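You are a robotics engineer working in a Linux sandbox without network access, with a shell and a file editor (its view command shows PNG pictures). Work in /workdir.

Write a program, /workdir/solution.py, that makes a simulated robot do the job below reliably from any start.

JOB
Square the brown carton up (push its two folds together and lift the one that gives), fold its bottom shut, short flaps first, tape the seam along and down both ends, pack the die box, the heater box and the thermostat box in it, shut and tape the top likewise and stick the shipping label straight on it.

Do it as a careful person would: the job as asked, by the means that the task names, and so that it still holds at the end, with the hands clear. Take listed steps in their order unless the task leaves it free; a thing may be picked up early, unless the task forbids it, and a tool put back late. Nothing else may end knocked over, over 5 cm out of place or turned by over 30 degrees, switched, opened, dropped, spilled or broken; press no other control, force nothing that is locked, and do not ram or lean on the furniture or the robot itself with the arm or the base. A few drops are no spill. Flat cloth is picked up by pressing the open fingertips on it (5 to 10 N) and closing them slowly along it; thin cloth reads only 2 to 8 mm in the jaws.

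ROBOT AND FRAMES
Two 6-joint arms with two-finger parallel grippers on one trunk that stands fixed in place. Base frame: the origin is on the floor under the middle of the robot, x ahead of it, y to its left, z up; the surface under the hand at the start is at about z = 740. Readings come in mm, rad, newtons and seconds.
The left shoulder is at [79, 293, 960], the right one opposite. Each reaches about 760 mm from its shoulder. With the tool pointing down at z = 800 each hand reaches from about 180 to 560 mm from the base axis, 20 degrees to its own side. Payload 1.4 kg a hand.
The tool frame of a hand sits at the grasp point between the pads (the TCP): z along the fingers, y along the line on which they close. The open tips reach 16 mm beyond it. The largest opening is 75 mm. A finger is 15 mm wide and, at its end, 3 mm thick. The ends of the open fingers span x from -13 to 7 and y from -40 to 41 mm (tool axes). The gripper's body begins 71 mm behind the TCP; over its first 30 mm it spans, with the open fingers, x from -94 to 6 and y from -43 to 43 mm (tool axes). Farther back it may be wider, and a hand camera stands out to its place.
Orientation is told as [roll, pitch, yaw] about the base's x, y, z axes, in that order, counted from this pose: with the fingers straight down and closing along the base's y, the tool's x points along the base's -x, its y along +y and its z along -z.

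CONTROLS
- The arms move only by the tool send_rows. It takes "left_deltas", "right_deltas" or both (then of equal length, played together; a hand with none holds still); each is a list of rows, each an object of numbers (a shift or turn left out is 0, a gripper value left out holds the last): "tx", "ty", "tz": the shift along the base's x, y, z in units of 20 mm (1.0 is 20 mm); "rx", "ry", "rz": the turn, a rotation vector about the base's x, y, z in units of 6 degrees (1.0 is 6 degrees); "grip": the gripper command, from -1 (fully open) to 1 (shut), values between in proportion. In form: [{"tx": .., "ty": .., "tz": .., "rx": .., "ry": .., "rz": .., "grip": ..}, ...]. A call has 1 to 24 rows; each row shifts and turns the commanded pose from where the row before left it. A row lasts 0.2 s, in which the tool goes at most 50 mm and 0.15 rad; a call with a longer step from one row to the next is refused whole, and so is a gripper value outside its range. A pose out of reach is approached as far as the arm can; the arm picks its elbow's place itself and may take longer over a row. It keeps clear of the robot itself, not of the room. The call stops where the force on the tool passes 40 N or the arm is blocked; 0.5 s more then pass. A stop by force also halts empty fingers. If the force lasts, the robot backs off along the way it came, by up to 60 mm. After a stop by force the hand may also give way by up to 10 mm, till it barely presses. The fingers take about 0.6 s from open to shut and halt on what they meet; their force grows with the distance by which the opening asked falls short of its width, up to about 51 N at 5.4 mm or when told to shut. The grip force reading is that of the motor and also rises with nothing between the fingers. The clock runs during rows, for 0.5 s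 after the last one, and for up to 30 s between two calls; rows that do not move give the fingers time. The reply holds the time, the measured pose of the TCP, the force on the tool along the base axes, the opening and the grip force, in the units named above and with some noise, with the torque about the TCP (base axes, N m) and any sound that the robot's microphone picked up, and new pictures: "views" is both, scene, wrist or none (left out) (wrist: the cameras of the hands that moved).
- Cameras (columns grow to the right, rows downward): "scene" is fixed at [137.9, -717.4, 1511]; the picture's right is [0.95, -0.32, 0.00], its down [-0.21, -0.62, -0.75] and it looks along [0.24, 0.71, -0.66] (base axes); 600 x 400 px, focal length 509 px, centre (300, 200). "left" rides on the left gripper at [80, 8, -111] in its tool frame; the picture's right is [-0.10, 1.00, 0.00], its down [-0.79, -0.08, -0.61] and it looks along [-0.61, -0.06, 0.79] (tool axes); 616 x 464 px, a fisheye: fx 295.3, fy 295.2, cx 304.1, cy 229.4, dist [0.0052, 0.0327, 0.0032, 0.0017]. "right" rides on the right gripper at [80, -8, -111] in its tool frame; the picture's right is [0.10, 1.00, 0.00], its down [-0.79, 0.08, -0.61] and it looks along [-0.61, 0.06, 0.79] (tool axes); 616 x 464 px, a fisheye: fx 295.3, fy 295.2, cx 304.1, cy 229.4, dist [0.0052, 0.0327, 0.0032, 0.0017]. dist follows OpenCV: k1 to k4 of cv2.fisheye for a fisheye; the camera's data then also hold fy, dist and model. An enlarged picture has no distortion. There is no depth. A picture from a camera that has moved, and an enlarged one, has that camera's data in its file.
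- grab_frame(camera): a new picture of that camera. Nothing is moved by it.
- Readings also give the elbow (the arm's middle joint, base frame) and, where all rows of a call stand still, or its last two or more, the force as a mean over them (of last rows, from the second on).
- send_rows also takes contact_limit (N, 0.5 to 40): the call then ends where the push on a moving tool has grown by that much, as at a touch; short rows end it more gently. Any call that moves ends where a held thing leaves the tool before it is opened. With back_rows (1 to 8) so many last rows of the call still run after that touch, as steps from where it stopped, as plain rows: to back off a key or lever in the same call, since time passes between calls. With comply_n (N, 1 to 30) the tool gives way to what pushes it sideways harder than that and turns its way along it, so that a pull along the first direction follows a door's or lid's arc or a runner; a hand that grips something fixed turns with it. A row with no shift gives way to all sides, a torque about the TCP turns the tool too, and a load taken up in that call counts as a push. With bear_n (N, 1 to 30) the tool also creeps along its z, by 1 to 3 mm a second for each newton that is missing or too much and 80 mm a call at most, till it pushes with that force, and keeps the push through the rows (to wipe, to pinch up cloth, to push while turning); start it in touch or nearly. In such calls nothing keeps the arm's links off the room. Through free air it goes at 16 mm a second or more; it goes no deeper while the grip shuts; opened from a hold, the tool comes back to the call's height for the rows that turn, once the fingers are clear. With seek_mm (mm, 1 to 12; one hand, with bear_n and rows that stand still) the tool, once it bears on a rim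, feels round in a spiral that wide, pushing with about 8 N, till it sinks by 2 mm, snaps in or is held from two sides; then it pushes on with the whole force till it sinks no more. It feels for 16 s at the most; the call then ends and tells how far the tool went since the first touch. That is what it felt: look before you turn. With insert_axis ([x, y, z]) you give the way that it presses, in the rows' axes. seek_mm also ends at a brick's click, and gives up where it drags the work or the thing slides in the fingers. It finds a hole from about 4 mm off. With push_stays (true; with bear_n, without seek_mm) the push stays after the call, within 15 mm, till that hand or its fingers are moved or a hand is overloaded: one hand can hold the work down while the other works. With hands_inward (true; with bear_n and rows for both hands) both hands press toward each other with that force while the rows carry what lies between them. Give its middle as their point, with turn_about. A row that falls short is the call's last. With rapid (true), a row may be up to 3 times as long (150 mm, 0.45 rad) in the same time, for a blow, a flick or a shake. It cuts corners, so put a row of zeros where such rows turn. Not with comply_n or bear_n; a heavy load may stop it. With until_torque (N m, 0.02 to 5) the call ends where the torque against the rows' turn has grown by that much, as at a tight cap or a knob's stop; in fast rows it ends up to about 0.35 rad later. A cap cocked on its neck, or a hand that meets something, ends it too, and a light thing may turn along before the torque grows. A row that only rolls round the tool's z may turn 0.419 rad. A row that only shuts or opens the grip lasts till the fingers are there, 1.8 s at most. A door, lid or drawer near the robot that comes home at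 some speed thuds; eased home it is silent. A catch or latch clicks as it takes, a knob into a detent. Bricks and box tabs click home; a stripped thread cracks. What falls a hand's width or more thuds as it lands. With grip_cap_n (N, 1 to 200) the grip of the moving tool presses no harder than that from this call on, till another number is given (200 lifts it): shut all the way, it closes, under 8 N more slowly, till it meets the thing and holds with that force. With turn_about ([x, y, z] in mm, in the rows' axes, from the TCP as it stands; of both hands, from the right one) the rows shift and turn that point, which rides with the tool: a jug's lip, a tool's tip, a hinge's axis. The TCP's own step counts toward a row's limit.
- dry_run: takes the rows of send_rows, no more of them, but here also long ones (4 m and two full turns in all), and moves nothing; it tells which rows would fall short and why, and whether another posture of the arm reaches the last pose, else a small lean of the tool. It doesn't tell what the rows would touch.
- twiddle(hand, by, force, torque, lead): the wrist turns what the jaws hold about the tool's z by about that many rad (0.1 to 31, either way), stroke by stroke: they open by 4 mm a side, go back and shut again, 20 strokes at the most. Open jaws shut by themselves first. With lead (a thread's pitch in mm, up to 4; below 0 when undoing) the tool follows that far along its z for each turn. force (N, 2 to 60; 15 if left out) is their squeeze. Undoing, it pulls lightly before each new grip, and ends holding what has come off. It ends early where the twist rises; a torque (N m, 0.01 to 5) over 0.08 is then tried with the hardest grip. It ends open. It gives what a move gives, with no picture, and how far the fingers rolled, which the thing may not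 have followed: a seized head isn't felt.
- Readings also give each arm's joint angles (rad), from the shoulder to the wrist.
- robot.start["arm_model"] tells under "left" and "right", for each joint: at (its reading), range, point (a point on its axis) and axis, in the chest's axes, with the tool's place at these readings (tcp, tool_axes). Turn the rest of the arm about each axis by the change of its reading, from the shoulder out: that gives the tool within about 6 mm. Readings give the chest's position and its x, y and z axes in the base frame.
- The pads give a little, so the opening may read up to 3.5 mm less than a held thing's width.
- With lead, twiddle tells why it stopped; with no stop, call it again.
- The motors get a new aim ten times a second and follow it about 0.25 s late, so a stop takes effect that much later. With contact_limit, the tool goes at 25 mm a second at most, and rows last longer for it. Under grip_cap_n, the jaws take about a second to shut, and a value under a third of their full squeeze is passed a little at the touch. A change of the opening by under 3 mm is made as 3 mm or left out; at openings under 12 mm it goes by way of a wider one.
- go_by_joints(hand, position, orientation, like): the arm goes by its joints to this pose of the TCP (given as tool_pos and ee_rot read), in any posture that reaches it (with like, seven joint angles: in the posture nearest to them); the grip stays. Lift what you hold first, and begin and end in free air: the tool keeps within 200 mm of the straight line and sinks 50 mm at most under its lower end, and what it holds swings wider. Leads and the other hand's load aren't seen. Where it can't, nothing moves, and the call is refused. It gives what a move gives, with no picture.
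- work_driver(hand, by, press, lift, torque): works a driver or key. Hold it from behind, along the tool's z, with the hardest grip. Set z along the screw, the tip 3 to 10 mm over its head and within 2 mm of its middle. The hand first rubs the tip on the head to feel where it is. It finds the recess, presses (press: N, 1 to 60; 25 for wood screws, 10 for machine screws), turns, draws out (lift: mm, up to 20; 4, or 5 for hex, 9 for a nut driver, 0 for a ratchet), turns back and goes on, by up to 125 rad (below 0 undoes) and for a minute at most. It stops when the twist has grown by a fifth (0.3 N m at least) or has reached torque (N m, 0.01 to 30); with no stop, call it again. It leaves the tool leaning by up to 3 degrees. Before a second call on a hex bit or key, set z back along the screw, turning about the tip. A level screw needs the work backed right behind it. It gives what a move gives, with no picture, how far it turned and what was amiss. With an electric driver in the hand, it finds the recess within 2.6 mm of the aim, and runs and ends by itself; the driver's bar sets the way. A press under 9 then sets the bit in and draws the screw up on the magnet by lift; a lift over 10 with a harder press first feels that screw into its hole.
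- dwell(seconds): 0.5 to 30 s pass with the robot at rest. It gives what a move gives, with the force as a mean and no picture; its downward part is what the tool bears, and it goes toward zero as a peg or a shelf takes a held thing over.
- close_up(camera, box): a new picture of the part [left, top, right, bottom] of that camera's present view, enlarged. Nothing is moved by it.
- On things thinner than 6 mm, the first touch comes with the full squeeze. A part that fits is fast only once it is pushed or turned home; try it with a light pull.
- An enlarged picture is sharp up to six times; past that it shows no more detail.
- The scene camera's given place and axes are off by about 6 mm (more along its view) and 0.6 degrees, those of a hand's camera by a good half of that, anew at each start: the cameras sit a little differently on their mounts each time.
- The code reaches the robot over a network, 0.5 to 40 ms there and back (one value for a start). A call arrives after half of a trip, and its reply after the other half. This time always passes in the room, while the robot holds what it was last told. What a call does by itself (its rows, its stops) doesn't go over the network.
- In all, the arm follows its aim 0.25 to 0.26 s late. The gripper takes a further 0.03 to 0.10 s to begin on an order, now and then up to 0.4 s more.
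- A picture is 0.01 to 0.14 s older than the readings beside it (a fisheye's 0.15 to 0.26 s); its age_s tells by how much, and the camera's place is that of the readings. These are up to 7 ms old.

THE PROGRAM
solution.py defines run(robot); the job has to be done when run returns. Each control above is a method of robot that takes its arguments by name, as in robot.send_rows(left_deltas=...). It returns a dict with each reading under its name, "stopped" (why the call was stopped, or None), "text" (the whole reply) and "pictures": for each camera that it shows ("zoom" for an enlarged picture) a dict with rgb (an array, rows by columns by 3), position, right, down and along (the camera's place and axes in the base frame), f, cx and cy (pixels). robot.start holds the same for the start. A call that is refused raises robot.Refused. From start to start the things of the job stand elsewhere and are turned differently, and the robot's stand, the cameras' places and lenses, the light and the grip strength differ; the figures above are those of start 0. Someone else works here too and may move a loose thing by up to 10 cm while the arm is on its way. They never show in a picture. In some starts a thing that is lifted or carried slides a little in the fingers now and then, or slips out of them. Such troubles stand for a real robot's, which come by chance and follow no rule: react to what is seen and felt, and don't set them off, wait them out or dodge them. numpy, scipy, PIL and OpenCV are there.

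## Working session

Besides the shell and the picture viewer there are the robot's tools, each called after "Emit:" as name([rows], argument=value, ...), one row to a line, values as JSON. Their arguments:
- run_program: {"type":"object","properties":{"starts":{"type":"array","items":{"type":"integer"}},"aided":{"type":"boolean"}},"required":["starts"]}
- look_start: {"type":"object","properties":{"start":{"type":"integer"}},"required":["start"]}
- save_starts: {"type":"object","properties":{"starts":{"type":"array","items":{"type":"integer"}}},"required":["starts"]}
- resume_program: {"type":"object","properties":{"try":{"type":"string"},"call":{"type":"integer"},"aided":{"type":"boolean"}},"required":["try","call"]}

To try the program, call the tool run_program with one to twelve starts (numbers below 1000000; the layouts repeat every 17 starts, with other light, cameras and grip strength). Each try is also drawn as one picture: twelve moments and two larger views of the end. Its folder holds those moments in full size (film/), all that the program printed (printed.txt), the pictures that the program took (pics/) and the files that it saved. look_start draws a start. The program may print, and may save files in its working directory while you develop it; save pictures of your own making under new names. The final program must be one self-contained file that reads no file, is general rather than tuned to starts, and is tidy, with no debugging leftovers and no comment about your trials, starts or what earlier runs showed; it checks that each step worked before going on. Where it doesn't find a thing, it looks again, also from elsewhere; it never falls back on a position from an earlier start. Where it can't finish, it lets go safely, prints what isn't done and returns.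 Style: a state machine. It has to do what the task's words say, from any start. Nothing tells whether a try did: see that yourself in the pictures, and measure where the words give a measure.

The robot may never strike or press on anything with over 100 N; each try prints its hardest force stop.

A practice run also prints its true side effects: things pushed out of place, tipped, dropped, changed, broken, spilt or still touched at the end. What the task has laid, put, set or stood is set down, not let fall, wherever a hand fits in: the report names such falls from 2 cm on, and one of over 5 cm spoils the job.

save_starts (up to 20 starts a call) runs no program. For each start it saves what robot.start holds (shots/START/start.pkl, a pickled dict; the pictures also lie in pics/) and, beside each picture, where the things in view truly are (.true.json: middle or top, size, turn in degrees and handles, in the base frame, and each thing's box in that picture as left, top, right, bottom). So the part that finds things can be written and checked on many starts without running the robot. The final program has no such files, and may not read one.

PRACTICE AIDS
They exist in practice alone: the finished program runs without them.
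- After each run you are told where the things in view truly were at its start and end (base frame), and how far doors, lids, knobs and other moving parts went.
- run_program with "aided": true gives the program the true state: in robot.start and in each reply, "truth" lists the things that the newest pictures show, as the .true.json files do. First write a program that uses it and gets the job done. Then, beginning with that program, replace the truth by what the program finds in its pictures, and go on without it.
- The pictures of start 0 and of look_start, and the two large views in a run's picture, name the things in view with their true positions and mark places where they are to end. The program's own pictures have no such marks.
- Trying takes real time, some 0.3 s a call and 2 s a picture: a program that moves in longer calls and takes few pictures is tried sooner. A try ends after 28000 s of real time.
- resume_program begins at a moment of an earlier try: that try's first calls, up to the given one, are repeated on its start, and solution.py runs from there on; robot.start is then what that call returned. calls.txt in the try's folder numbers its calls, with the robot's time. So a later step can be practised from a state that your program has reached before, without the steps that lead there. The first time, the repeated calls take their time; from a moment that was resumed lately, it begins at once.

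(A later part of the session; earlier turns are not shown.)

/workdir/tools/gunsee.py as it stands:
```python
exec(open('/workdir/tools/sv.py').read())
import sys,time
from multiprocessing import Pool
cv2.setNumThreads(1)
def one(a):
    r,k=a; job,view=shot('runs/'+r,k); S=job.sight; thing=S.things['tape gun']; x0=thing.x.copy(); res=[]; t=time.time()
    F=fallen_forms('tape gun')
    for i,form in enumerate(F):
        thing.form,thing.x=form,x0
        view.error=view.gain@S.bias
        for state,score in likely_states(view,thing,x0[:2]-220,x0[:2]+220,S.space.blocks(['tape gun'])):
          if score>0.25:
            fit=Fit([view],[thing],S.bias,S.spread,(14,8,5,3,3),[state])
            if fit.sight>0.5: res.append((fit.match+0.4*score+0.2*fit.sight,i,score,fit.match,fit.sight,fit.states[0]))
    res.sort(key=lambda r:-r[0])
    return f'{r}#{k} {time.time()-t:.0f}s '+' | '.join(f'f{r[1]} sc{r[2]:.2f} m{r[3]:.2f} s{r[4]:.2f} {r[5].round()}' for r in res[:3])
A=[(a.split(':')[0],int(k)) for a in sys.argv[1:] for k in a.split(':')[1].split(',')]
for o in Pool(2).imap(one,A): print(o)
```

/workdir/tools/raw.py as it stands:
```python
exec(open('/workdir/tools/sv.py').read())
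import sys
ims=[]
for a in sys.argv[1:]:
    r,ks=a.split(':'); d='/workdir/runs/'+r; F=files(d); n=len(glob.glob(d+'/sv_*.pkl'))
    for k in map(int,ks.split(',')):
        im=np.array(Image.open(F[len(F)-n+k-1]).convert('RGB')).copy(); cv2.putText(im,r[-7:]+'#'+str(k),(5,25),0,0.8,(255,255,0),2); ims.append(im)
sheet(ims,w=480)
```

```bash
cd /workdir; sed -n 1,260p src/h_job.py
```

```text
# ---------------------------------------------------------------- the job

def tilted(degrees):
    """Tool axes with x along x and the fingers down, but pointing along x by so much."""
    return frame(V(sind(degrees), 0, -cosd(degrees)), x=EX)


def jaws(along, pitch, side, swivel):
    """Tool axes for pinching a sheet that runs along a level way but dips by pitch; the hand may swivel in the sheet's plane."""
    return frame(cosd(pitch)*along - sind(pitch)*EZ, x=side*cross(EZ, along)) @ rot(EY, swivel)


def squaring_axes(x, h, slant):
    """Tool axes of shut fingers that slant along the flat carton. The left hand leans back from what lies beyond, as far as the trunk lets it."""
    pitch = (h == LEFT)*np.clip((x[0] - 185*cosd(x[2]) - 325)/2, 0, 18)
    return rz(x[2]) @ rot(EY, slant) @ rz(90) @ rot(EY, -pitch) @ DOWN


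def box_grips(box):
    length, width, height = 2*box.form[0].half
    grips = []
    for turn in (0, 180) + (90, 270)*int(length < 70):
        across = length if turn % 180 else width
        for tilt, shift, extra in grid((15, 0, -18, -35, -50), (0, -20, 20) if length > 70 else (0,), (24, 14)):
            grips.append(Grip(rz(turn) @ V(shift, 0, height - 4), rz(turn) @ tilted(tilt), across, min(75, across + extra),
                              14, 0.05*abs(tilt) + 0.1*abs(shift) + 0.5*(24 - min(extra, 75 - across))))
    return grips


def packing_grips(name):
    _, length, width, height = BOXES[name]
    return [Grip(rz(turn) @ V(12*(length > 70), 0, height - 1), rz(turn) @ tilted(15), width, width + extra, 14, 0.5*(24 - extra))
            for turn in (0, 180) for extra in (23, 14)]


def handle_grips(form):
    """Grips on the gun's handle from the side that is up, with the hand clear of the rest of the gun."""
    handle, width = form[0], 32 if gun_roll(form) % 180 else 22
    grips = [Grip(handle.centre + (25 - back)*handle.axes[:, 0] - 4*EZ, rot(EY, -pitch) @ rz(turn) @ DOWN, width, width + 30, 200,
                  0.1*abs(pitch - 5) + 0.15*back + 0.02*turn) for pitch, turn, back in grid(range(-55, 51, 15), (0, 180), (0, 25, 50))]
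    hand, need = Arm.hand_balls(width), 6 if gun_roll(form) else 2
    return [grip for grip in grips if min((part.distance(grip.at + hand[:, :3] @ grip.R.T) - hand[:, 3]).min() for part in form[1:]) > need]


def gun_turned(x, dx, dy, yaw):
    """The gun's state after a shift, and a turn about its roll to this heading."""
    return V(*(V(x[0] + dx, x[1] + dy, 0) + (rz(x[2]) - rz(yaw)) @ GUN[1].centre)[:2], yaw)


TAPING_GRIP = Grip(V(-62, -19, 25), tilted(33), 20, 52, 200)
TIPPING = {0: (0, 0, 0, 0), 90: (38, 0, 15, 0), 180: (266, 12, 2, 270), 270: (322, 0, 4, 0)}
ROLLER = V(141, -50, 29)
SHORT_FOLD = ((-2, 58, 0, 4), (20, 55, 20, 4), (41, 43, 45, 4), (52, 22, 70, 4), (53, 2, 90, 4), (52, -11, 90, 4))
LONG_FOLD = ((-4, 58, 0, 7), (8, 58, 15, 7), (20, 55, 25, 7), (32, 48, 35, 7), (41, 41, 45, 7), (47, 31, 53, 7), (52, 19, 64, 7),
             (53, 4, 90, 6), (53, 2, 90, 9))
PACKING = -137
HAND_RIM = np.vstack([grid(np.linspace(-94, 6, 6), (-43, 43), (-71,)), grid((-94, -44, 6), (-26, 26), (-58,)), grid((-33, 6), (-10, 10), (-22,))])
LANES = {'die box': (1, 42, 44, 16), 'heater box': (1, 40, -21, 2), 'thermostat box': (-1, 65, 3, 7)}


class Job(Hands):
    """The state machine. Each state looks, acts, checks what came of it and names the next state."""

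    TRIES = collections.defaultdict(lambda: 7, square_up=14, ready_gun=14, return_gun=14)
    REMEDIES = {'pack': 'find_box', 'ready_box': 'find_box', 'tape_end': 'ready_gun'}
    STEPS = ('square the carton up', 'fold the bottom shut', 'tape the bottom', 'pack the boxes', 'shut the top', 'tape the top',
             'stick the label on straight')

    def __init__(self, rig):
        super().__init__(rig)
        self.visits, self.troubled = collections.Counter(), False
        self.gun, self.gun_moved = self.things['tape gun'], False
        self.folded = self.taped = 0
        self.fold_height, self.label_hold, self.order, self.done = 6.8, (1, 0), list(LANES), set()

    def step(self, state):
        if self.troubled:
            self.recover()
        return getattr(self, state)()

    def run(self, state='survey'):
        while state != 'end':
            stage = state, self.carton.form.lower_shut, self.folded, self.taped, len(self.packed)
            self.tries = self.visits[stage] = self.visits[stage] + 1
            if self.tries > self.TRIES[state]:
                state = {'return_gun': 'withdraw', 'withdraw': 'end'}.get(state, 'return_gun')
                continue
            try:
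                state = self.step(state)
            except Trouble as why:
                print(f"{state.replace('_', ' ')}: {why}")
                state, self.troubled = why.remedy or self.REMEDIES.get(state, state), True
        left = [step for step in self.STEPS if step not in self.done] + ['put the tape gun back']*self.gun_moved
        print('Not done: ' + ', '.join(left) if left else 'The job is done.')

    def recover(self):
        """Frees the hands, so that a state can begin anew."""
        self.back_off()
        for h, (name, _) in list(self.held.items()):
            self.things[name].forms = fallen_forms(name)
            self.put(h, self.things[name].x)
        self.troubled = False

    def survey(self):
        self.sight.survey()
        self.measure_table()
        return 'ready_gun'

    def measure_table(self):
        """The table reaches at least as far as what stands on it; the room's wall may be right beside that."""
        feet = np.vstack([self.things[name].corners() for name in (*BOXES, 'label feeder')] + [self.carton.place - 70*EX])
        self.feet, self.left_end, self.right_end = feet, max(340, feet[:, 1].max()), min(-600, self.gun.blocks()[1].centre[1] - 150)
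        self.space.room_parts.append(Block((500, self.left_end + 290, 1000), (2000, 400, 2000)))

    def front(self, y):
        """From where on there is table for certain."""
        return np.minimum(330, (self.feet[:, 0] + 0.12*np.abs(self.feet[:, 1] - np.asarray(y)[..., None])).min(-1))

    def best_grip(self, h, name, grips, *states):
        rate = np.min([self.rate_grips(h, name, grips, x) for x in states], 0)
        worth = np.minimum(rate, 15) - [grip.cost for grip in grips] - 100*(rate < 3)
        return grips[np.argmax(worth)], worth.max()

    def drag(self, h, name, spots, grips):
        """Presses the shut fingers on one of these spots of a thing, and slides it toward where one of these grips fits."""
        rig, thing = self.rig, self.things[name]
        balls, shifts = thing.balls(), []
        for shift in grid(range(-75, 76, 25), range(-75, 76, 25), (0,)):
            way = thing.place + balls[:, :3] @ thing.axes.T + np.linspace(0, 1, 5)[:, None, None]*shift
            room, (x, y, _) = (self.space.distance(way, [name]) - balls[:, 3]).min(1), way[-1].T
            on_top = (shift[0] >= 0 or x.min() > self.front(y).max()) and (shift[1]*y.mean() <= 0 or np.abs(y).max() < self.left_end)
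            if on_top:
                cost = 0.02*norm(shift) - 0.1*min(room[-1], 40) + 4*max(0, min(room[0], 5) - room.min())
                shifts.append((self.best_grip(h, name, grips, thing.x + shift)[1] - cost, shift))
        shift, options = max(shifts, key=lambda option: option[0])[1], []
        axes = np.array([frame(V(tand(a), tand(b), -1), x=toward(c)) for a, b, c in grid(*[range(-45, 46, 15)]*2, range(0, 360, 45))])
        for cost, spot in enumerate(thing.place + spots @ thing.axes.T):
            rates = np.min([self.space.rate(h, spot + way, axes, gap=0, tips=False, **{how: [name]})
                            for way, how in ((50*EZ, 'touching'), (0, 'touching'), (shift, 'without'))], 0)
            options += [(min(rate, 15) - 20*R[2, 2] - cost, rate, spot, R) for rate, R in zip(rates, axes)]
        _, rate, spot, R = max(options, key=lambda option: option[0])
        if rate < 0 or not shift.any():
            return False
        self.space.approach(**{h: Goal(spot + 50*EZ, R, 0)})
        self.sight.recheck(name, h)
        rig.move(**{h: Goal(spot + 15*EZ)}, settle=2)
        rig.move(**{h: Goal(spot, push=TOUCH)}, speed=50)
        end = spot - self.press(h, -EZ, 7)*EZ + shift
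        rig.move(**{h: Goal(end, push=3*unit(shift) - 7*EZ)}, speed=40)
        thing.x = thing.x + shift
        rig.move(**{h: [Goal(end + 5*EZ, push=TOUCH), Goal(end + 50*EZ)]}, speed=100)
        return True

    def gun_room(self, x):
        balls = Thing(GUN).balls()
        return (self.space.distance(on_table(x) + balls[:, :3] @ rz(x[2]).T, ['tape gun']) - balls[:, 3]).min()

    def near_edge(self, x):
        """By how much the gun in this state lacks the room to tip over and roll without leaving the table."""
        roll = on_table(x) + rz(x[2]) @ GUN[1].centre
        return max(0, self.right_end + 190 - roll[1]) + max(0, self.front(roll[1]) + 130 - roll[0])

    def gun_stand(self):
        """Where the gun lies so that the hand can take it from the front, out of the carton's way."""
        home, grips, options = self.gun.x, handle_grips(GUN), []
        roll = self.gun.blocks()[1].centre
        for dx, dy, yaw in grid((0, -30, 30, -60, -90), (0, -35, -70, 30), (45, 39, 58, 70, 82)):
            x = gun_turned(home, dx, dy, yaw)
            reach = min(*(self.rate_grips(RIGHT, 'tape gun', [TAPING_GRIP], x + off)[0] for off in (V(12, -12, 4), V(-12, 12, -4))),
                        max(0, self.best_grip(RIGHT, 'tape gun', grips, home, x)[1] + 8))
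            cost = 0.03*(abs(dx) + abs(dy)) + 0.1*max(0, roll[1] + dy + 470) + 0.2*max(0, self.front(x[1]) + 40 - roll[0] - dx)
            options.append((min(self.gun_room(x), 25) + min(reach, 18) - cost, x))
        return max(options, key=lambda option: option[0])[1]

    def move_gun(self, x):
        """One step on the gun's way to lying in this state: it is slid into reach, set down so that it tips over toward its
        plate, or carried as near as one grip allows."""
        gun, grips, roll = self.gun, handle_grips(self.gun.form), gun_roll(self.gun.form)
        release, rock, lift, after = TIPPING[roll]
        handle, tipped = gun.form[0], gun_form(release, rock)[0]
        tip = tipped.centre + lift*EZ - tipped.axes @ handle.axes.T @ handle.centre, tipped.axes @ handle.axes.T
        rates, ends = self.rate_grips(RIGHT, 'tape gun', grips, gun.x), [grip.moved(*tip) for grip in grips]
        onward, usable, options = handle_grips(gun_form(after)), set(), []
        for dx, dy, turn in grid((0, -40, 40), (0, 40, -40, 80), sorted(range(-160, 181, 20), key=abs)):
            spot, exact = gun_turned(x, dx, dy, x[2] + turn), not (dx or dy or turn or roll)
            room = min(self.gun_room(spot), self.rate_grips(RIGHT, 'tape gun', onward, spot).max(), 15)
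            place = 15 if exact else room - 0.04*(abs(dx) + abs(dy)) - 0.06*abs(turn) - 0.12*self.near_edge(spot)
            for grip, here, there in zip(grips, rates, self.rate_grips(RIGHT, 'tape gun', ends, spot)):
                usable |= {grip} if there > 5 else set()
                options += [(min(here, there, 15) - grip.cost + place, grip, spot)]*int(min(here, there) > 3)
            if exact and options:
                break
        if not options:
            tail = handle.centre - 50*handle.axes[:, 0] + 11*EZ
            spots = [tail]*int(tail[2] < 33) + [gun.form[1].centre*FLAT + gun.form[1].corners()[:, 2].max()*EZ]
            expect(usable and any(self.drag(RIGHT, 'tape gun', spot[None], list(usable)) for spot in spots), 'no way to take the tape gun')
            self.gun_moved, gun.forms = True, fallen_forms('tape gun')
            return
        _, grip, spot = max(options, key=lambda option: option[0])
        self.take(RIGHT, 'tape gun', grip)
        grip, way = self.held[RIGHT][1].moved(*tip), V(*(spot - gun.x)[:2], wrap(spot[2] - gun.x[2]))
        self.held[RIGHT], self.gun_moved = ('tape gun', grip), True
        if roll:
            gun.form = gun_form(after)
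        elif abs(way[2]) < 75 and all(self.gun_room(gun.x + s*way) > 0 for s in (0.25, 0.5, 0.75)):
            self.rig.move(right=[grip.goal(gun.x + s*way, up=25) for s in (0.5, 1)], speed=100, turn=30)
        self.put(RIGHT, spot)

    def find_gun(self):
        if not self.sight.seek('tape gun'):
            self.gun.forms = fallen_forms('tape gun')
            raise Trouble("can't find the tape gun")

    def bring_gun(self, x):
        """Tells whether the gun lies on its plate in this state; if it doesn't, it is moved."""
        gun = self.gun
        if gun_roll(gun.form) or max(norm(gun.x[:2] - x[:2])/15, abs(wrap(gun.x[2] - x[2]))/7) > max(1, self.tries/4):
            self.move_gun(x)
            return False
        gun.forms = []
        return True

    def ready_gun(self):
        """Lays the gun ready for taping: at first, and after a mishap."""
        self.find_gun()
        if not self.gun_moved:
            self.gun_home, self.gun_place = self.gun.x.copy(), self.gun_stand()
        if not self.bring_gun(self.gun_place):
            return 'ready_gun'
        return 'check_tape' if self.folded else 'make_room'

    def squaring_room(self, x):
        """Points that the carton and the hands pass while it is squared up."""
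        wall = [(-170 - d, v, d + 5) for d in range(0, 101, 20) for v in np.linspace(-121, 121, 9)]
        hands = [u*toward(x[2]) + (HAND_RIM - back*EZ) @ squaring_axes(x, h, slant).T
                 for h, u, slant, back in ((LEFT, -185, -28, 16), (LEFT, -190, -41, 16), (LEFT, -190, -41, 55), (RIGHT, 186, 25, 16))]
        return np.vstack([on_table(x) + np.vstack([wall @ rz(x[2]).T, *hands]), self.sweep([x], [0])])

    def working_room(self, place):
        """Points that the standing carton passes as it is turned."""
        return on_table(place) + np.array([r*toward(a) + z*EZ for r in (50, 100, 135) for a in range(0, 360, 12) for z in (20, 75)])

    def choose_places(self):
        """Where the carton is squared up, and where it then stands."""
        fixed, yaw = ['carton', *BOXES], self.carton.x[2]
        front = float(self.front(-120))

        def worth(points, enough=20):
            near = np.minimum(self.space.distance(points, ['carton']), 15)
            return 2*min(self.space.distance(points, fixed).min(), enough) + 0.3*np.mean(np.sort(near)[:10]).clip(-20)
        self.bench = max(grid((370, 385, 400, 415), range(-170, -99, 15)),
                         key=lambda p: worth(self.working_room(p)) - 0.1*abs(p[1] + 125) - 0.15*abs(p[0] - max(385, front + 90)))
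        base = self.rig.arm[LEFT].base
        self.packing_place = max(((base + r*toward(a))[:2] for r, a in grid((490, 505, 518), np.arange(-55.5, -46, 1.5))),
                                 key=lambda p: worth(self.working_room(p)) - 0.15*abs(p[0] - max(370, front + 70)) - 0.02*norm(p - base[:2]))
        self.flat_place = max(grid(range(325, 441, 15), range(-260, -39, 15), yaw + wrap(V(-90, -98, -82) - yaw)),
                              key=lambda x: worth(self.squaring_room(x), 28) - 0.4*abs(wrap(x[2] + 90))
                              - 0.04*abs(x[1] + 130) - 0.1*abs(x[0] - 385) - 0.3*max(0, front + 60 - x[0])
                              - 2*max(0, 325 + 185*abs(cosd(x[2])) - x[0]))
        states, sides, _ = self.way_for_carton(self.flat_place, BOXES)
```

```bash
cd /workdir; cat src/e_see.py; cat tools/sv.py
```

```text
# ---------------------------------------------------------------- seeing

def ramp(value, low, high):
    return np.clip((value - low)/(high - low), 0, 1)


def disc(radius):
    return cv2.getStructuringElement(cv2.MORPH_ELLIPSE, (2*max(1, round(radius)) + 1,)*2)


def sample(image, uv):
    uv = (uv - 0.5).astype(np.float32)
    return cv2.remap(image, uv[..., 0], uv[..., 1], cv2.INTER_LINEAR, borderMode=cv2.BORDER_CONSTANT)


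def fill(image, uv, value):
    cv2.fillConvexPoly(image, cv2.convexHull(np.round(np.clip(uv - 0.5, -3e3, 3e3)*8).astype(np.int32)), value, shift=3)


def white_of(picture):
    """The colour of the pale room in a wide picture."""
    rgb = cv2.blur(picture['rgb'], (5, 5))[::4, ::4].reshape(-1, 3).astype(float)
    rgb = rgb[(rgb.sum(1) > 250) & (rgb.max(1) < 250) & (np.ptp(rgb, axis=1) < 0.25*rgb.max(1))]
    return np.median(rgb/rgb.mean(1, keepdims=True), 0)*np.median(rgb.mean(1))


class View:
    """A picture without distortion. Its camera truly sits off its given place by error: a shift, and a turn about pivot."""
    CHROMA = {'card': (0.19, 0.21, 0.3, 0.7), 'orange': (0.41, 0.35, 0.58, 0.8), 'red': (0.62, 0.02, 0.3, 0.7),
              'hub': (0.62, 0.02, 0.3, 0.7), 'green': (-0.72, 0.47, 0.25, 0.65)}

    def __init__(self, picture, white, unknowns):
        self.eye = self.pivot = V(*picture['position'])
        self.error, self.doubt, self.gain = np.zeros(6), np.zeros(6), np.zeros((6, unknowns))
        self.axes = np.array([picture['right'], picture['down'], picture['along']], float)
        self.f, self.centre = picture['f'], V(picture['cx'], picture['cy'])
        rgb = picture['rgb']
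        if picture.get('model') == 'fisheye':
            lens = np.array([[picture['f'], 0, picture['cx'] - 0.5], [0, picture['fy'], picture['cy'] - 0.5], [0, 0, 1]])
            self.f, self.centre = 260.0, V(400, 260)
            plain = np.array([[self.f, 0, 399.5], [0, self.f, 259.5], [0, 0, 1]])
            maps = cv2.fisheye.initUndistortRectifyMap(lens, V(*picture['dist']), np.eye(3), plain, (800, 520), cv2.CV_32FC1)
            rgb = cv2.remap(rgb, *maps, cv2.INTER_LINEAR)
        self.rgb = cv2.GaussianBlur(rgb.astype(np.float32), (0, 0), 0.8)/white.astype(np.float32)
        self.grey, self.maps = self.rgb.mean(2), {}
        top = self.rgb.max(2) + 0.03
        self.chroma = np.dstack([self.rgb[..., 0] - self.rgb[..., 1], self.rgb[..., 1] - self.rgb[..., 2]])/top[..., None]
        robot = (self.grey < 0.5) & (np.abs(cv2.blur(self.chroma, (5, 5))).sum(2) < 0.25) | (top < 0.2)
        self.shown = 1 - cv2.dilate(cv2.morphologyEx(robot.astype(np.float32), cv2.MORPH_OPEN, disc(4)), disc(2))
        self.whole = cv2.erode((self.grey > 0.005).astype(np.float32), disc(3))

    def paint(self, name):
        """How much each pixel looks like this paint, from 0 to 1; pale is the brightness with the print taken out."""
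        if name not in self.maps:
            if name in self.CHROMA:
                a, b, low, high = self.CHROMA[name]
                share, off = self.chroma @ V(a, b)/(a*a + b*b), np.abs(self.chroma @ V(-b, a))/(a*a + b*b)
                image = ramp(share, low, high)*ramp(off/np.maximum(share, 0.5), 0.45, 0.25)
            elif name == 'warm':
                image = np.minimum(1, self.paint('orange') + self.paint('red'))
            elif name == 'dark':
                image = ramp(self.grey, 0.62, 0.42)*ramp(np.abs(self.chroma).sum(2), 0.4, 0.3)
            elif name == 'white':
                image = ramp(self.grey, 0.6, 0.95)
            elif name == 'pale':
                image = np.log(cv2.morphologyEx(self.grey, cv2.MORPH_CLOSE, disc(4)) + 0.05)/0.1
            else:
                colourless = cv2.erode((np.abs(cv2.blur(self.chroma, (5, 5))).sum(2) < 0.22).astype(np.float32), disc(3))
                image = ramp(self.paint('pale') - np.log(self.grey + 0.05)/0.1, 0.8, 2.5)*colourless
            self.maps[name] = image.astype(np.float32)
        return self.maps[name]

    def visible(self, name):
        return self.shown*self.whole if name in (*self.CHROMA, 'warm') else self.whole

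    def local(self, points, error=None):
        error = self.error if error is None else error
        return ((points - self.pivot - error[:3]) @ exp_rot(error[3:]) + self.pivot - self.eye) @ self.axes.T

    def project(self, points, error=None):
        d = self.local(points, error)
        return self.centre + self.f*d[..., :2]/np.maximum(d[..., 2:], 5.0)

    def hide(self, centres, radii):
        """Leaves out what lies behind these balls."""
        for (u, v), d, radius in zip(self.project(centres), self.local(centres), radii):
            if d[2] > 1.3*radius and max(abs(u), abs(v)) < 3000:
                cv2.circle(self.whole, (round(u), round(v)), round(self.f*radius*norm(d)/d[2]**2), 0, -1)

    def bare(self, blocks):
        """Marks the pixels that these blocks don't cover."""
        image = np.ones_like(self.whole)
        for block in blocks:
            if self.local(block.corners())[:, 2].min() > 15:
                fill(image, self.project(block.corners()), 0)
        return image

    def chart(self, name, points, bare):
        """Whether a paint shows (0.5) or not (-0.5) at a grid of points; 0 where that can't be told."""
        uv = self.project(points)
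        image = sample(self.paint(name), uv)
        if name == 'pale':
            image = ramp(image - cv2.GaussianBlur(image, (0, 0), 2.5), -0.3, 0.4)
        elif name == 'ink':
            image = ramp(cv2.GaussianBlur(image, (0, 0), 1.1), 0, 0.25)
        return np.minimum(image - 0.5, 0.5*sample(bare, uv))*sample(self.visible(name), uv)

    def outline(self, blocks):
        """Points on the edges that should show: corners between which each lies, the share of the way, its paint."""
        corners = [block.corners() for block in blocks]
        first = np.cumsum([0] + [len(c) for c in corners])
        uv, depth = self.project(np.vstack(corners)), self.local(np.vstack(corners))[:, 2]
        names = [block.paint != 'ink' and depth[first[k]:first[k + 1]].min() > 15 and block.paint for k, block in enumerate(blocks)]
        codes = np.zeros(self.grey.shape, np.float32)
        for k in np.argsort([1e3*(block.centre - self.eye) @ block.axes[:, 2] if block.paint == 'bare' else
                             -norm(c.max(0)*EZ + c.mean(0)*FLAT - self.eye) for block, c in zip(blocks, corners)]):
            if names[k]:
                fill(codes, uv[first[k]:first[k + 1]], names.index(names[k]) + 1)
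        found = []
        for k, name in enumerate(names):
            if not name or name == 'bare':
                continue
            hull = first[k] + cv2.convexHull(uv[first[k]:first[k + 1]].astype(np.float32), returnPoints=False)[:, 0]
            for a, b in zip(hull, np.roll(hull, -1)):
                n = min(60, round(norm(uv[b] - uv[a])/7))
                found += [(a, b, (i + 0.5)/n, names.index(name)) for i in range(n)]
        if not found:
            return None
        a, b, share, paint = map(np.array, zip(*found))
        way = unit(uv[b] - uv[a])
        at, normal = uv[a] + share[:, None]*(uv[b] - uv[a]), way[:, ::-1]*V(1, -1)
        inner, outer = sample(codes, at[:, None] + V(-1.5, 3)[:, None]*normal[:, None]).T
        keep = (np.abs(inner - paint - 1) < 0.3) & (np.abs(outer - paint - 1) > 0.7) | (inner + outer == 0)
        return (a[keep], b[keep], share[keep], normal[keep], np.array(names, object)[paint[keep]]) if keep.any() else None

    def edges(self, at, normal, paints, reach):
        """How far along its normal each edge is seen, how clearly, and whether its place is in sight.

        An edge against something dark may be that of the robot; it counts only where it lies just right."""
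        steps = np.arange(-reach - 3, reach + 4)
        grid = at[:, None] + steps[:, None]*normal[:, None]
        step, sight = np.zeros((2, len(at), 2*reach + 1))
        for name in set(paints):
            rows = paints == name
            profile, shown = sample(self.paint(name), grid[rows]), sample(self.visible(name), grid[rows])
            windows = np.lib.stride_tricks.sliding_window_view
            change = windows(profile, 7, 1) @ V(0.25, 0.35, 0.4, 0, -0.4, -0.35, -0.25)
            right = (change > 0.35) & (np.abs(steps[3:-3]) < 2) & (sample(self.whole, at[rows, None]) > 0.9)
            sight[rows] = np.maximum(windows(shown, 7, 1).min(2), right.any(1, keepdims=True)*(np.abs(steps[3:-3]) < 3))
            step[rows] = (np.tanh(change) if name == 'pale' else change)*(sight[rows] > 0.9)
        best = np.argmax(step*(1 - 0.5*(steps[3:-3]/reach)**2), 1).clip(1, 2*reach - 1)
        before, peak, after = (step[np.arange(len(at)), best + k] for k in (-1, 0, 1))
        offset = best - reach + np.clip(0.5*(after - before)/np.maximum(2*peak - before - after, 1e-3), -1, 1)
        return offset, ramp(peak, 0.25, 0.55), sight[:, reach] > 0.9


class Fit:
    """Adjusts the states of things, and the cameras' errors, till the things' edges lie on those seen.

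    reach: how far (mm) an edge is sought in each round. match: the share of the edges in sight that lie right."""

    def __init__(self, views, things, bias, spread, reach=(25, 15, 8, 5, 3, 3), starts=None, trust=1.0, guess=None):
        self.things, self.cuts = things, np.cumsum([len(thing.x) for thing in things])[:-1]
        start = np.concatenate(starts or [thing.x for thing in things])
        doubt = np.concatenate([thing.doubt for thing in things])/trust
        free, root = np.flatnonzero(doubt), np.linalg.cholesky(spread)
        size = len(free) + len(bias) + 6*len(views)
        to_state, to_bias = np.eye(len(start))[:, free]*doubt[free] @ np.eye(size)[:len(free)], root @ np.eye(size)[len(free):][:len(bias)]
        to_error = [view.gain @ to_bias + view.doubt[:, None]*np.eye(size)[size - 6*k - 6:][:6] for k, view in enumerate(views)]
        change = np.zeros(size) if guess is None else np.linalg.lstsq(to_bias, guess - bias, rcond=None)[0]
        for mm in reach:
            x = start + to_state @ change
            blocks, points = self.blocks(x), self.corners(x)
            varied = [self.corners(x + 0.2*np.eye(len(x))[j]) for j in free]
            H, g, tally = np.eye(size), -change, V(0, 1e-6, 1e-3)
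            for view, gain in zip(views, to_error):
                view.error = view.gain @ bias + gain @ change
                outline = view.outline(blocks)
                if outline is None:
                    continue
                a, b, share, normal, paints = outline

                def places(points, error=None):
                    uv = view.project(points, error)
                    return uv[a] + share[:, None]*(uv[b] - uv[a])
                at, scale = places(points), np.median(view.local(points[a])[:, 2])/view.f
                offset, clear, sight = view.edges(at, normal, paints, int(np.clip(mm/scale, 3, 45)))
                moved = [(places(other) - at)/0.2 for other in varied]
                moved += [(places(points, view.error + step) - at)/step.max() for step in np.diag([0.2]*3 + [1e-3]*3)]
                J, offset = dot(np.array(moved), normal).T @ np.vstack([to_state[free], gain])*scale, offset*scale
                worth, trial = clear*min(1.0, 7*scale/25)/(0.5 + 0.5*scale)**2, np.zeros(size)
                for tolerance in (0.6*mm, 0.3*mm + 0.3, 0.15*mm + 0.6):
                    weight = worth/(1 + ((offset - J @ trial)/tolerance)**2)
                    trial = np.linalg.solve(np.eye(size) + J.T*weight @ J, J.T @ (weight*offset))
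                H, g = H + J.T*weight @ J, g + J.T @ (weight*offset)
                tally += ((clear > 0.3) & (np.abs(offset) < 1.5 + scale) & sight).sum(), sight.sum(), len(sight)
            change = change + np.linalg.solve(H, g)
        left = np.linalg.inv(H)
        self.states, self.bias = np.split(start + to_state @ change, self.cuts), bias + to_bias @ change
        self.spread, self.doubt = to_bias @ left @ to_bias.T, np.sqrt(np.diag(to_state @ left @ to_state.T))
        self.matched, self.match, self.sight = tally[0], tally[0]/tally[1]/max(thing.likeness for thing in things), tally[1]/tally[2]

    def blocks(self, x):
        return [block for thing, state in zip(self.things, np.split(x, self.cuts)) for block in thing.blocks(state)]

    def corners(self, x):
        return np.vstack([block.corners() for block in self.blocks(x)])


def marks_of(blocks):
    """For each paint of a shape: points that show it, and the corners of the blocks that have it."""
    blocks, groups = [block for block in blocks if block.paint and block.half[:2].max() > 20], []
    for paint in dict.fromkeys(block.paint for block in blocks if block.paint != 'bare'):
        own, inside = [block for block in blocks if block.paint == paint], []
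        for block in own:
            share = block.hull[::1 if block.hull is CORNERS else 3]*np.maximum(0, block.half - 3 - 0.05*block.half.max())
            over = [other for other in blocks if other.paint not in (paint, 'ink') and other.centre[2] > block.centre[2]]
            inside += [p for p in block.centre + np.vstack([share, share*V(0.35, 0.8, 1), share*V(0.85, 0.2, 1)]) @ block.axes.T
                       if all(other.distance(p*FLAT + other.centre*EZ) > 0 for other in over)]
        groups.append((paint, np.array(inside)[::1 + len(inside)//100], np.vstack([block.corners() for block in own])))
    return groups


def round_about(corners, back):
    """Points just outside the outline of these corners, as seen from this direction."""
    rim = corners[cv2.convexHull((corners @ frame(back, y=EY)[:, :2]).astype(np.float32), returnPoints=False)[:, 0]]
    return np.vstack([a + np.linspace(0, 1, 2 + int(norm(b - a)/30))[:-1, None]*(b - a) + (5 + 0.06*norm(a*FLAT))*unit(cross(b - a, back))
                      for a, b in zip(rim, np.roll(rim, -1, 0))])


def likely_states(view, thing, low, high, covered, step=5):
    """States between two corners of the table in which a thing's paints show, with their scores; the best first."""
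    x = thing.x*(np.arange(len(thing.x)) > 2)
    groups, charts, bare = marks_of(thing.blocks(x)), {}, view.bare(covered)
    pad = int(1.06*np.linalg.norm(thing.corners(x)*FLAT, axis=1).max())//step + 3
    xs, ys = (np.arange(low[k]//step - pad, high[k]//step + pad + 1)*step for k in range(2))
    cells, size = grid(xs, ys, (0,)).reshape(len(xs), len(ys), 3), (len(xs) - 2*pad, len(ys) - 2*pad)
    aim = view.eye + view.axes[2]*(view.eye[2] - TABLE)/max(0.3, -view.axes[2, 2])
    back = unit(view.eye - on_table(np.clip(aim[:2], low + 150, high - 150)))

    def share(paint, points):
        total = np.zeros(size, np.float32)
        for i, j, z in np.round(points/V(step, step, 6)).astype(int) + (pad, pad, 0):
            if (paint, z) not in charts:
                charts[paint, z] = view.chart(paint, cells + 6*z*EZ, bare)
            total += charts[paint, z][i:i + size[0], j:j + size[1]]
        return total/max(1, len(points))

    def unhidden(points, way):
        for plate in (block for block in thing.blocks(x) if block.paint == 'bare'):
            far = (plate.centre - points) @ plate.axes[:, 2]/(way @ plate.axes[:, 2] + 1e-9)
            points = points[plate.distance(points + np.maximum(far, 0)[:, None]*way) > 0]
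        return points

    def score(R):
        shares = [share(paint, unhidden(inside, back @ R) @ R.T) for paint, inside, _ in groups]
        shares += [-share(paint, round_about(corners @ R.T, back)) for paint, _, corners in groups if paint != 'ink']
        return np.mean(shares, 0) + np.min(shares, 0)
    headings = thing.x[2] + np.arange(-thing.period/2, thing.period/2, 6 if pad > 25 else 12)
    scores, found = np.array([score(R) for R in turns(headings)]), []
    for _ in range(4):
        k, i, j = np.unravel_index(np.argmax(scores), scores.shape)
        found.append((np.concatenate([[xs[pad + i], ys[pad + j], headings[k]], x[3:]]), float(scores[k, i, j])))
        scores[np.abs(wrap(headings - headings[k], thing.period)) < 25, max(0, i - 6):i + 7, max(0, j - 6):j + 7] = -1
    return found


# exec this; then job,view=shot('runs/064_start7',k); draw(view,blocks,out)
import glob, json, os
from PIL import Image
exec(''.join(open(f).read() for f in sorted(glob.glob('/workdir/src/[a-y]_*.py')))+open('/workdir/src/dev.py').read())
ROBOT=None
def pic(f):
    d=json.load(open(f[:-4]+'.json')); d['rgb']=np.array(Image.open(f).convert('RGB')); return d
def unpack(f):
    r=Up(io.BytesIO(zlib.decompress(open(f,'rb').read()))).load(); r[0].sight.wide.grey=np.zeros((400,600)); return r
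def files(d): return [f for f in sorted(glob.glob(d+'/pics/*.png')) if not os.path.basename(f).startswith('000')]
def shot(d,k):
    job,cam,kw=unpack(f'{d}/sv_{k:03d}.pkl'); F=files(d); n=len(glob.glob(d+'/sv_*.pkl')); f=F[len(F)-n+k-1]
    return job,Sight0.view(job.sight,cam,pic(f),**kw)
def draw(view,blocks,out=None,paint=None):
    im=np.clip(view.rgb*170,0,255) if paint is None else np.dstack([np.clip(view.paint(paint),0,1)*255]*3)
    im=(im*(0.55+0.45*view.whole[...,None])).astype(np.uint8).copy()
    o=view.outline(blocks) if blocks else None
    if o is not None:
        a,b,sh,n,p=o; uv=view.project(np.vstack([k.corners() for k in blocks])); at=uv[a]+sh[:,None]*(uv[b]-uv[a])
        off,clear,sight=view.edges(at,n,p,5)
        for q,f,c,s in zip(at,off,clear,sight): cv2.circle(im,(round(q[0]),round(q[1])),1,(0,255,0) if c>0.3 and abs(f)<2.5 else (255,0,0) if s else (0,120,255),-1)
    if out: Image.fromarray(im).save(out)
    return im
def sheet(ims,out='/tmp/m.png',cols=3,w=520):
    ims=[cv2.resize(i,(w,w*2//3),interpolation=cv2.INTER_AREA) for i in ims]; ims+=[0*ims[0]]*(-len(ims)%cols)
    Image.fromarray(np.vstack([np.hstack(ims[i:i+cols]) for i in range(0,len(ims),cols)])).save(out)
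def log(*a): pass
```

```bash
cd /workdir; ls runs/116_start48 | head -30; ls runs/116_start48/pics | wc -l; ls runs/116_start48/pics | head -5;  ls runs/116_start48/pics | tail -5; ls runs/116_start48/sv_* | wc -l; ls runs/116_start48/film; grep -c "pic#" runs/116_start48/log.txt
```

```text
calls.txt
ck_0000_survey.pkl
ck_0014_ready_gun.pkl
ck_0034_ready_gun.pkl
ck_0035_make_room.pkl
ck_0052_make_room.pkl
ck_0071_make_room.pkl
ck_0071_square_up.pkl
ck_0117_square_up.pkl
ck_0118_stand_up.pkl
ck_0132_fold_short_flap.pkl
ck_0155_fold_short_flap.pkl
ck_0166_crease_short_flaps.pkl
ck_0175_fold_long_flap.pkl
ck_0205_fold_long_flap.pkl
ck_0218_tape_end.pkl
ck_0272_check_tape.pkl
ck_0274_tape_end.pkl
ck_0355_ready_gun.pkl
ck_0395_ready_gun.pkl
ck_0424_ready_gun.pkl
ck_0454_ready_gun.pkl
ck_0484_ready_gun.pkl
ck_0514_ready_gun.pkl
ck_0544_ready_gun.pkl
ck_0574_ready_gun.pkl
ck_0604_ready_gun.pkl
ck_0634_ready_gun.pkl
ck_0664_ready_gun.pkl
ck_0694_ready_gun.pkl
1046
000_left.json
000_left.png
000_right.json
000_right.png
000_scene.json
995_left.png
997_left.json
997_left.png
999_left.json
999_left.png
520
00_0s.png
01_182s.png
02_476s.png
03_1047s.png
04_1757s.png
05_2186s.png
06_2706s.png
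07_3065s.png
08_3611s.png
09_4643s.png
10_4967s.png
11_5466s.png
520
```

```bash
cd /workdir; python - <<'E'
s=open('tools/sv.py').read()
s=s.replace("sorted(glob.glob(d+'/pics/*.png'))","sorted(glob.glob(d+'/pics/*.png'),key=lambda f:(int(os.path.basename(f).split('_')[0]),f))")
open('tools/sv.py','w').write(s)
E
python tools/raw.py 116_start48:76,77,79,87,88,89,91,93,94; python tools/gunsee.py 116_start48:76,77,79,87,88,89,91,93,94
```

```text
116_start48#76 7s f3 sc0.64 m0.34 s1.00 [ 602. -447.  109.] | f15 sc0.62 m0.29 s0.98 [ 563. -383.  -51.] | f16 sc0.67 m0.27 s0.96 [ 551. -367.  -51.]
116_start48#77 7s f15 sc0.51 m0.56 s1.00 [ 558. -407.   10.] | f17 sc0.54 m0.38 s1.00 [ 516. -408.   13.] | f3 sc0.38 m0.42 s0.93 [ 610. -439.  107.]
116_start48#79 8s f3 sc0.28 m0.62 s0.95 [ 633. -437.  111.] | f4 sc0.33 m0.52 s0.98 [ 628. -439.  101.] | f12 sc0.30 m0.49 s1.00 [ 586. -418.   27.]
116_start48#87 8s f3 sc0.27 m0.79 s0.73 [ 631. -444.  101.] | f4 sc0.25 m0.71 s0.74 [ 629. -443.   96.] | f7 sc0.29 m0.54 s0.72 [ 598. -440.   62.]
116_start48#88 6s f2 sc0.25 m0.38 s0.77 [ 637. -625.  274.]
116_start48#89 7s f3 sc0.70 m0.39 s0.97 [ 576. -430.   88.] | f4 sc0.52 m0.34 s0.95 [ 573. -434.   85.] | f16 sc0.50 m0.34 s1.00 [ 557. -372.  -61.]
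116_start48#91 7s f15 sc0.62 m0.41 s1.00 [ 520. -373.   -7.] | f3 sc0.34 m0.47 s0.98 [ 591. -420.   89.] | f4 sc0.32 m0.42 s0.98 [ 589. -419.   84.]
116_start48#93 7s f16 sc0.35 m0.51 s0.93 [ 494. -359.    5.] | f16 sc0.52 m0.42 s0.94 [ 517. -359.    6.] | f3 sc0.31 m0.46 s0.97 [ 578. -421.   84.]
116_start48#94 7s f3 sc0.70 m0.45 s1.00 [ 594. -446.   93.] | f3 sc0.55 m0.41 s1.00 [ 590. -422.  123.] | f4 sc0.40 m0.45 s1.00 [ 575. -400.  103.]
```

View /tmp/m.png

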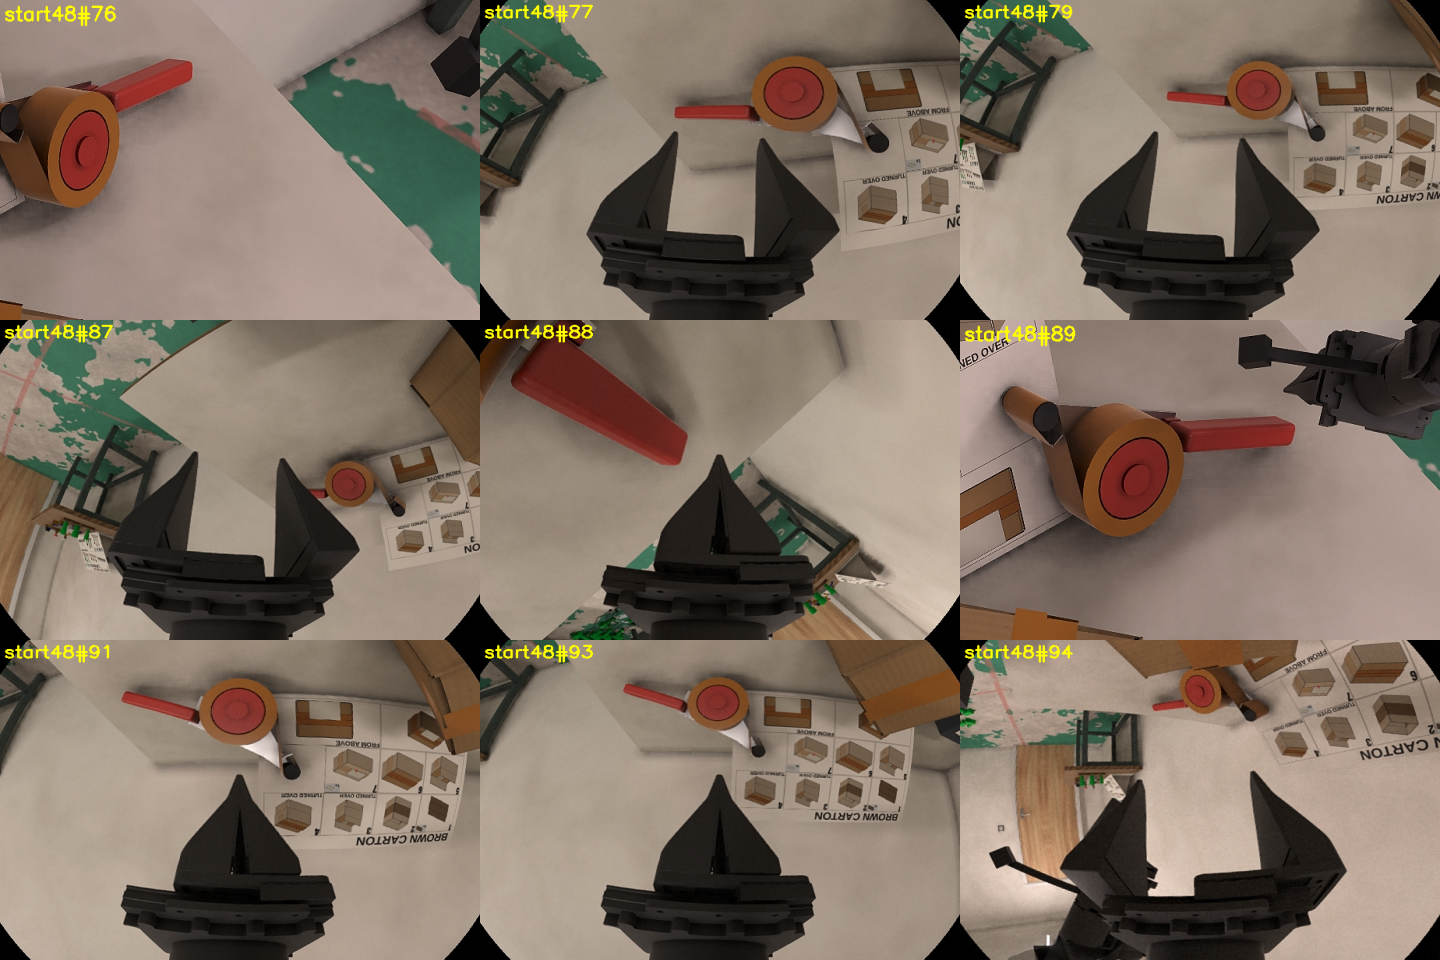

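```bash
cd /workdir; cat src/a_geo.py | sed -n 1,114p; sed -n 1,140p src/g_skill.py
```

```text
import collections
import contextlib
import math

import cv2
import numpy as np
from scipy.spatial.transform import Rotation

EX, EY, EZ = np.eye(3)
FLAT = np.array([1.0, 1.0, 0.0])
DOWN = np.diag([-1.0, 1.0, -1.0])
HANDS = LEFT, RIGHT = ('left', 'right')
OTHER = {LEFT: RIGHT, RIGHT: LEFT}
TABLE = 740.0
TCP, TIP = np.zeros(3), 16*EZ
TOUCH = np.zeros(3)
CORNERS = np.array([(x, y, z) for x in (-1, 1) for y in (-1, 1) for z in (-1, 1)], float)


class Trouble(Exception):
    """A step did not work; where trying it again won't help, remedy names the state that does."""

    def __init__(self, why, remedy=None):
        super().__init__(why)
        self.remedy = remedy


def expect(condition, otherwise, remedy=None):
    if not condition:
        raise Trouble(otherwise, remedy)


def V(*values):
    return np.array(values, float)


def norm(v):
    return float(np.linalg.norm(v))


def unit(v):
    return v/np.linalg.norm(v, axis=-1, keepdims=True)


def dot(a, b):
    return (a*b).sum(-1)


def cross(a, b):
    return a[..., [1, 2, 0]]*b[..., [2, 0, 1]] - a[..., [2, 0, 1]]*b[..., [1, 2, 0]]


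def sind(a):
    return np.sin(np.radians(a))


def cosd(a):
    return np.cos(np.radians(a))


def tand(a):
    return np.tan(np.radians(a))


def heading(v):
    return math.degrees(math.atan2(v[1], v[0]))


def toward(degrees):
    return V(cosd(degrees), sind(degrees), 0)


def wrap(a, period=360.0):
    return (a + period/2) % period - period/2


def exp_rot(v):
    return cv2.Rodrigues(np.asarray(v, float))[0]


def log_rot(R):
    return Rotation.from_matrix(R).as_rotvec()


def rot(axis, degrees):
    return exp_rot(unit(axis)*math.radians(degrees))


def rz(degrees):
    return rot(EZ, degrees)


def frame(z, y=None, x=None):
    """Tool axes from the fingers' direction and a wish for the y or the x axis."""
    z = unit(z)
    x = unit(cross(y, z) if y is not None else x - z*(x @ z))
    return np.column_stack([x, cross(z, x), z])


def on_table(p):
    return V(p[0], p[1], TABLE)


# ---------------------------------------------------------------- the arms

def grid(*axes):
    """All combinations of these values, one in each row."""
    return np.stack(np.meshgrid(*axes, indexing='ij'), -1).reshape(-1, len(axes)).astype(float)


def turns(degrees):
    return Rotation.from_rotvec(np.outer(np.radians(degrees), EZ)).as_matrix()


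# ---------------------------------------------------------------- the hands' skills

class Grip:
    """How a thing is held: the TCP and the tool's axes in the thing's own axes, the width between the jaws, and its drawbacks."""

    def __init__(self, at, R, width, opening, squeeze, cost=0.0):
        self.at, self.R, self.width, self.opening, self.squeeze, self.cost = at, R, width, opening, squeeze, cost

    def goal(self, x, up=0.0, back=0.0, **how):
        R = rz(x[2]) @ self.R
        return Goal(on_table(x) + rz(x[2]) @ self.at + up*EZ - back*R[:, 2], R, point=TCP, **how)

    def moved(self, shift, turn=np.eye(3)):
        return Grip(shift + turn @ self.at, turn @ self.R, self.width, self.opening, self.squeeze, self.cost)


class Hands:
    """What the hands can do."""
    SIDES = {LEFT: 0, RIGHT: 180}
    CLAMP_RANGE = -138, -42
    BACKING = (-25, 90), (-20, -16), (-4, -16, 0)
    HOLDING = (36, 90), (36, 62), (37, 30, 2), (38, 16, 6), (38, 2, 12)

    def __init__(self, rig):
        self.rig, self.space = rig, Space(rig)
        self.sight = Sight(rig, self.space)
        self.things, self.carton = self.sight.things, self.sight.things['carton']
        self.held, self.packed, self.tries = {}, [], 1

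    def stand_aside(self, *hands):
        self.space.make_way(self.sight.wide.eye, self.carton.corners(), hands, 270)

    def lean(self, h, slants, spots, later=(), twists=(0, -25, 25)):
        """Axes in which shut fingers best reach these spots (a place and the heading of the push), as for a push along x.

        At the later spots the carton has come along."""
        options = grid(slants, range(-30, 55, 10), twists, (1, -1))
        R = np.array([frame(V(tand(slant), side*tand(pitch), -1), y=-side*EX) @ rz(twist) for slant, pitch, twist, side in options])
        rate = np.min([self.space.rate(h, at, rz(a) @ R, gap=0, tips=False, **{how: ['carton']})
                       for how, places in (('touching', spots), ('without', later)) for at, a in places], 0)
        best = np.argmax(np.minimum(rate, 22) - np.abs(options[:, :3] - V(slants[0], 10, 0)) @ V(0.15, 0.05, 0.08))
        expect(rate[best] > -5*self.tries, f'no room for the {h} hand')
        return R[best]

    def press(self, h, normal, force, point=TIP):
        """Presses on a face that is about where the hand is meant to be; returns how much farther on it is."""
        start = self.rig.wanted(h, point)[0]
        for _ in range(4):
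            self.rig.move(**{h: Goal(push=force*normal, point=point)})
            at = self.rig.wanted(h, point)[0]
            beyond = (self.rig.where(h, point) - at) @ normal
            self.rig.move(**{h: Goal(at + beyond*normal, push=force*normal, point=point)}, speed=60)
            if abs(beyond) < 3:
                break
        return (self.rig.where(h, point) - start) @ normal

    def clamp(self, strides, half, hover, squeeze, planted=None):
        """Takes the carton between the shut fingers of both hands and carries it along paths of middles and headings.

        The flat one is first pushed up to a planted hand, so that the tips on the table get under its thin edge. Before each
        of these strides the hold is checked, and the arms make up for their lag."""
        rig, path = self.rig, sum(strides, [])
        (first, a), (last, b) = path[0], path[-1]
        stops = [(first, a), (first + hover*EZ, a), *path[1:], (last + hover*EZ, b)]
        R, offset, wide = {}, dict.fromkeys(HANDS, np.zeros(3)), 11 if planted else 20

        def facing(h, c):
            return self.SIDES[h] - 90 + 0.6*(c + 90)
        for h, side in self.SIDES.items():
            spots = [(middle - (half + wide - 4)*toward(c + side), facing(h, c)) for middle, c in stops]
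            R[h] = self.lean(h, (12, 20, 4) if planted else (32, 40, 48, 22), spots[:2], spots[2:])

        def goals(middle, c, out, force=None, lift=0, down=0):
            return {h: Goal(middle + offset[h] - (half + out)*toward(c + side), rz(facing(h, c)) @ R[h], 0,
                            None if force is None else force*toward(c + side) + (lift - down*(h == planted))*EZ)
                    for h, side in self.SIDES.items()}

        def go(*steps, **how):
            rig.move(**{h: [goals(*step)[h] for step in steps] for h in HANDS}, **how)

        def check(c):
            span = (rig.where(RIGHT) - rig.where(LEFT)) @ toward(c)
            expect(-25 < span - 2*half < 15, "the carton isn't between the fingers")
        self.space.approach(**goals(first + hover*EZ, a, wide + 6))
        self.sight.recheck('carton', *HANDS)
        go((first + 25*bool(planted)*EZ, a, wide), settle=3)
        if planted:
            go((first - 6*EZ, a, wide, 0), speed=60)
            offset = {h: (rig.where(h) - first + 0.25*rig.force(h))*EZ + 1.5*(1 - 2*(h == planted))*EZ for h in HANDS}
            back = toward(a + self.SIDES[planted])
            go((first, a, wide, 0, 0, 6), (first - (wide + 4)*back, a, -4, 0, 0, 6), speed=30)
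            go((first - wide*back, a, 0, squeeze, 0, 6), speed=30)
        else:
            go((first, a, wide, 0), (first, a, -4, 0), (first, a, 0, squeeze/2), speed=40)
        c = a
        for stride in strides:
            check(c)
            for h in HANDS:
                rig.steer(h, [toward(c), EZ][:1 + bool(planted)])
            steps = [(*stop, 0, squeeze, 0.7*len(self.packed)) for stop in stride]
            go(*steps, *[(last, b, 0, 0)]*(stride is strides[-1]), speed=70, turn=20)
            c = stride[-1][1]
        go((last + 3*EZ, b, wide, 0), speed=60)
        go((last + hover*EZ, b, wide + 6))

    def quarter_turns(self, yaw, turn):
        """Splits a turn of the carton into clampings: for each the side that is taken (0 to 3) and the share of the turn done."""
        steps, done = [], 0.0
        while not steps or abs(turn - done) > 2:
            headings = wrap(yaw + done + 90*np.arange(4) + 90) - 90
            gains = np.clip(headings + turn - done, *self.CLAMP_RANGE) - headings
            usable = (headings >= self.CLAMP_RANGE[0] - 8) & (headings <= self.CLAMP_RANGE[1] + 8)
            side = int(np.argmin(np.abs(turn - done - gains) + 1000*~usable + 3*(np.arange(4) % 2)))
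            done += gains[side]
            steps.append((side, min(1.0, done/turn) if abs(turn) > 2 else 1.0))
        return steps[:-1] + [(steps[-1][0], 1.0)]

    def sweep(self, states, sides):
        """Points that the carton covers in these states, with room for the fingers on these sides."""
        a, b = self.carton.reach()
        sheet = grid(np.linspace(-a, a, int(a/15)), np.linspace(-b, b, int(b/15)), [15] if self.carton.flat else [25, 75])
        fingers = grid((-1, 1), (-15, 0, 15), (45,)) if self.carton.flat else np.zeros((0, 3))
        return np.vstack([on_table(x) + np.vstack([sheet, fingers*V((a, b)[side % 2] + 35, 1, 1) @ rz(90*side).T]) @ rz(x[2]).T
                          for x, side in zip(states, sides)])

    def way_for_carton(self, target, loose=()):
        """The clearest way to a place and heading: its states, the side that is clamped at each, and the least room on it."""
        start = self.carton.x[:3]
        steps = self.quarter_turns(start[2], target[2] - start[2])
        shares = np.concatenate([np.linspace(a, b, 6) for a, (_, b) in zip([0] + [share for _, share in steps], steps)])
        sides = np.repeat([side for side, _ in steps], 6)
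        ways = []
        for bulge in grid((0, -25, 25, -50), (0, -25, 25, -50, 50), (0,)):
            states = start + shares[:, None]*(target - start) + np.sin(math.pi*shares)[:, None]*bulge
            room = np.array([self.space.distance(self.sweep([x], [side]), ['carton', *loose]).min() for x, side in zip(states, sides)])
            ways.append((np.minimum(room, 20).mean() + min(room[1:].min(), 15) - 0.04*norm(bulge), states, room[1:].min()))
            if ways[-1][0] >= 35:
                break
        _, states, room = max(ways, key=lambda way: way[0])
        return states, sides, room
```

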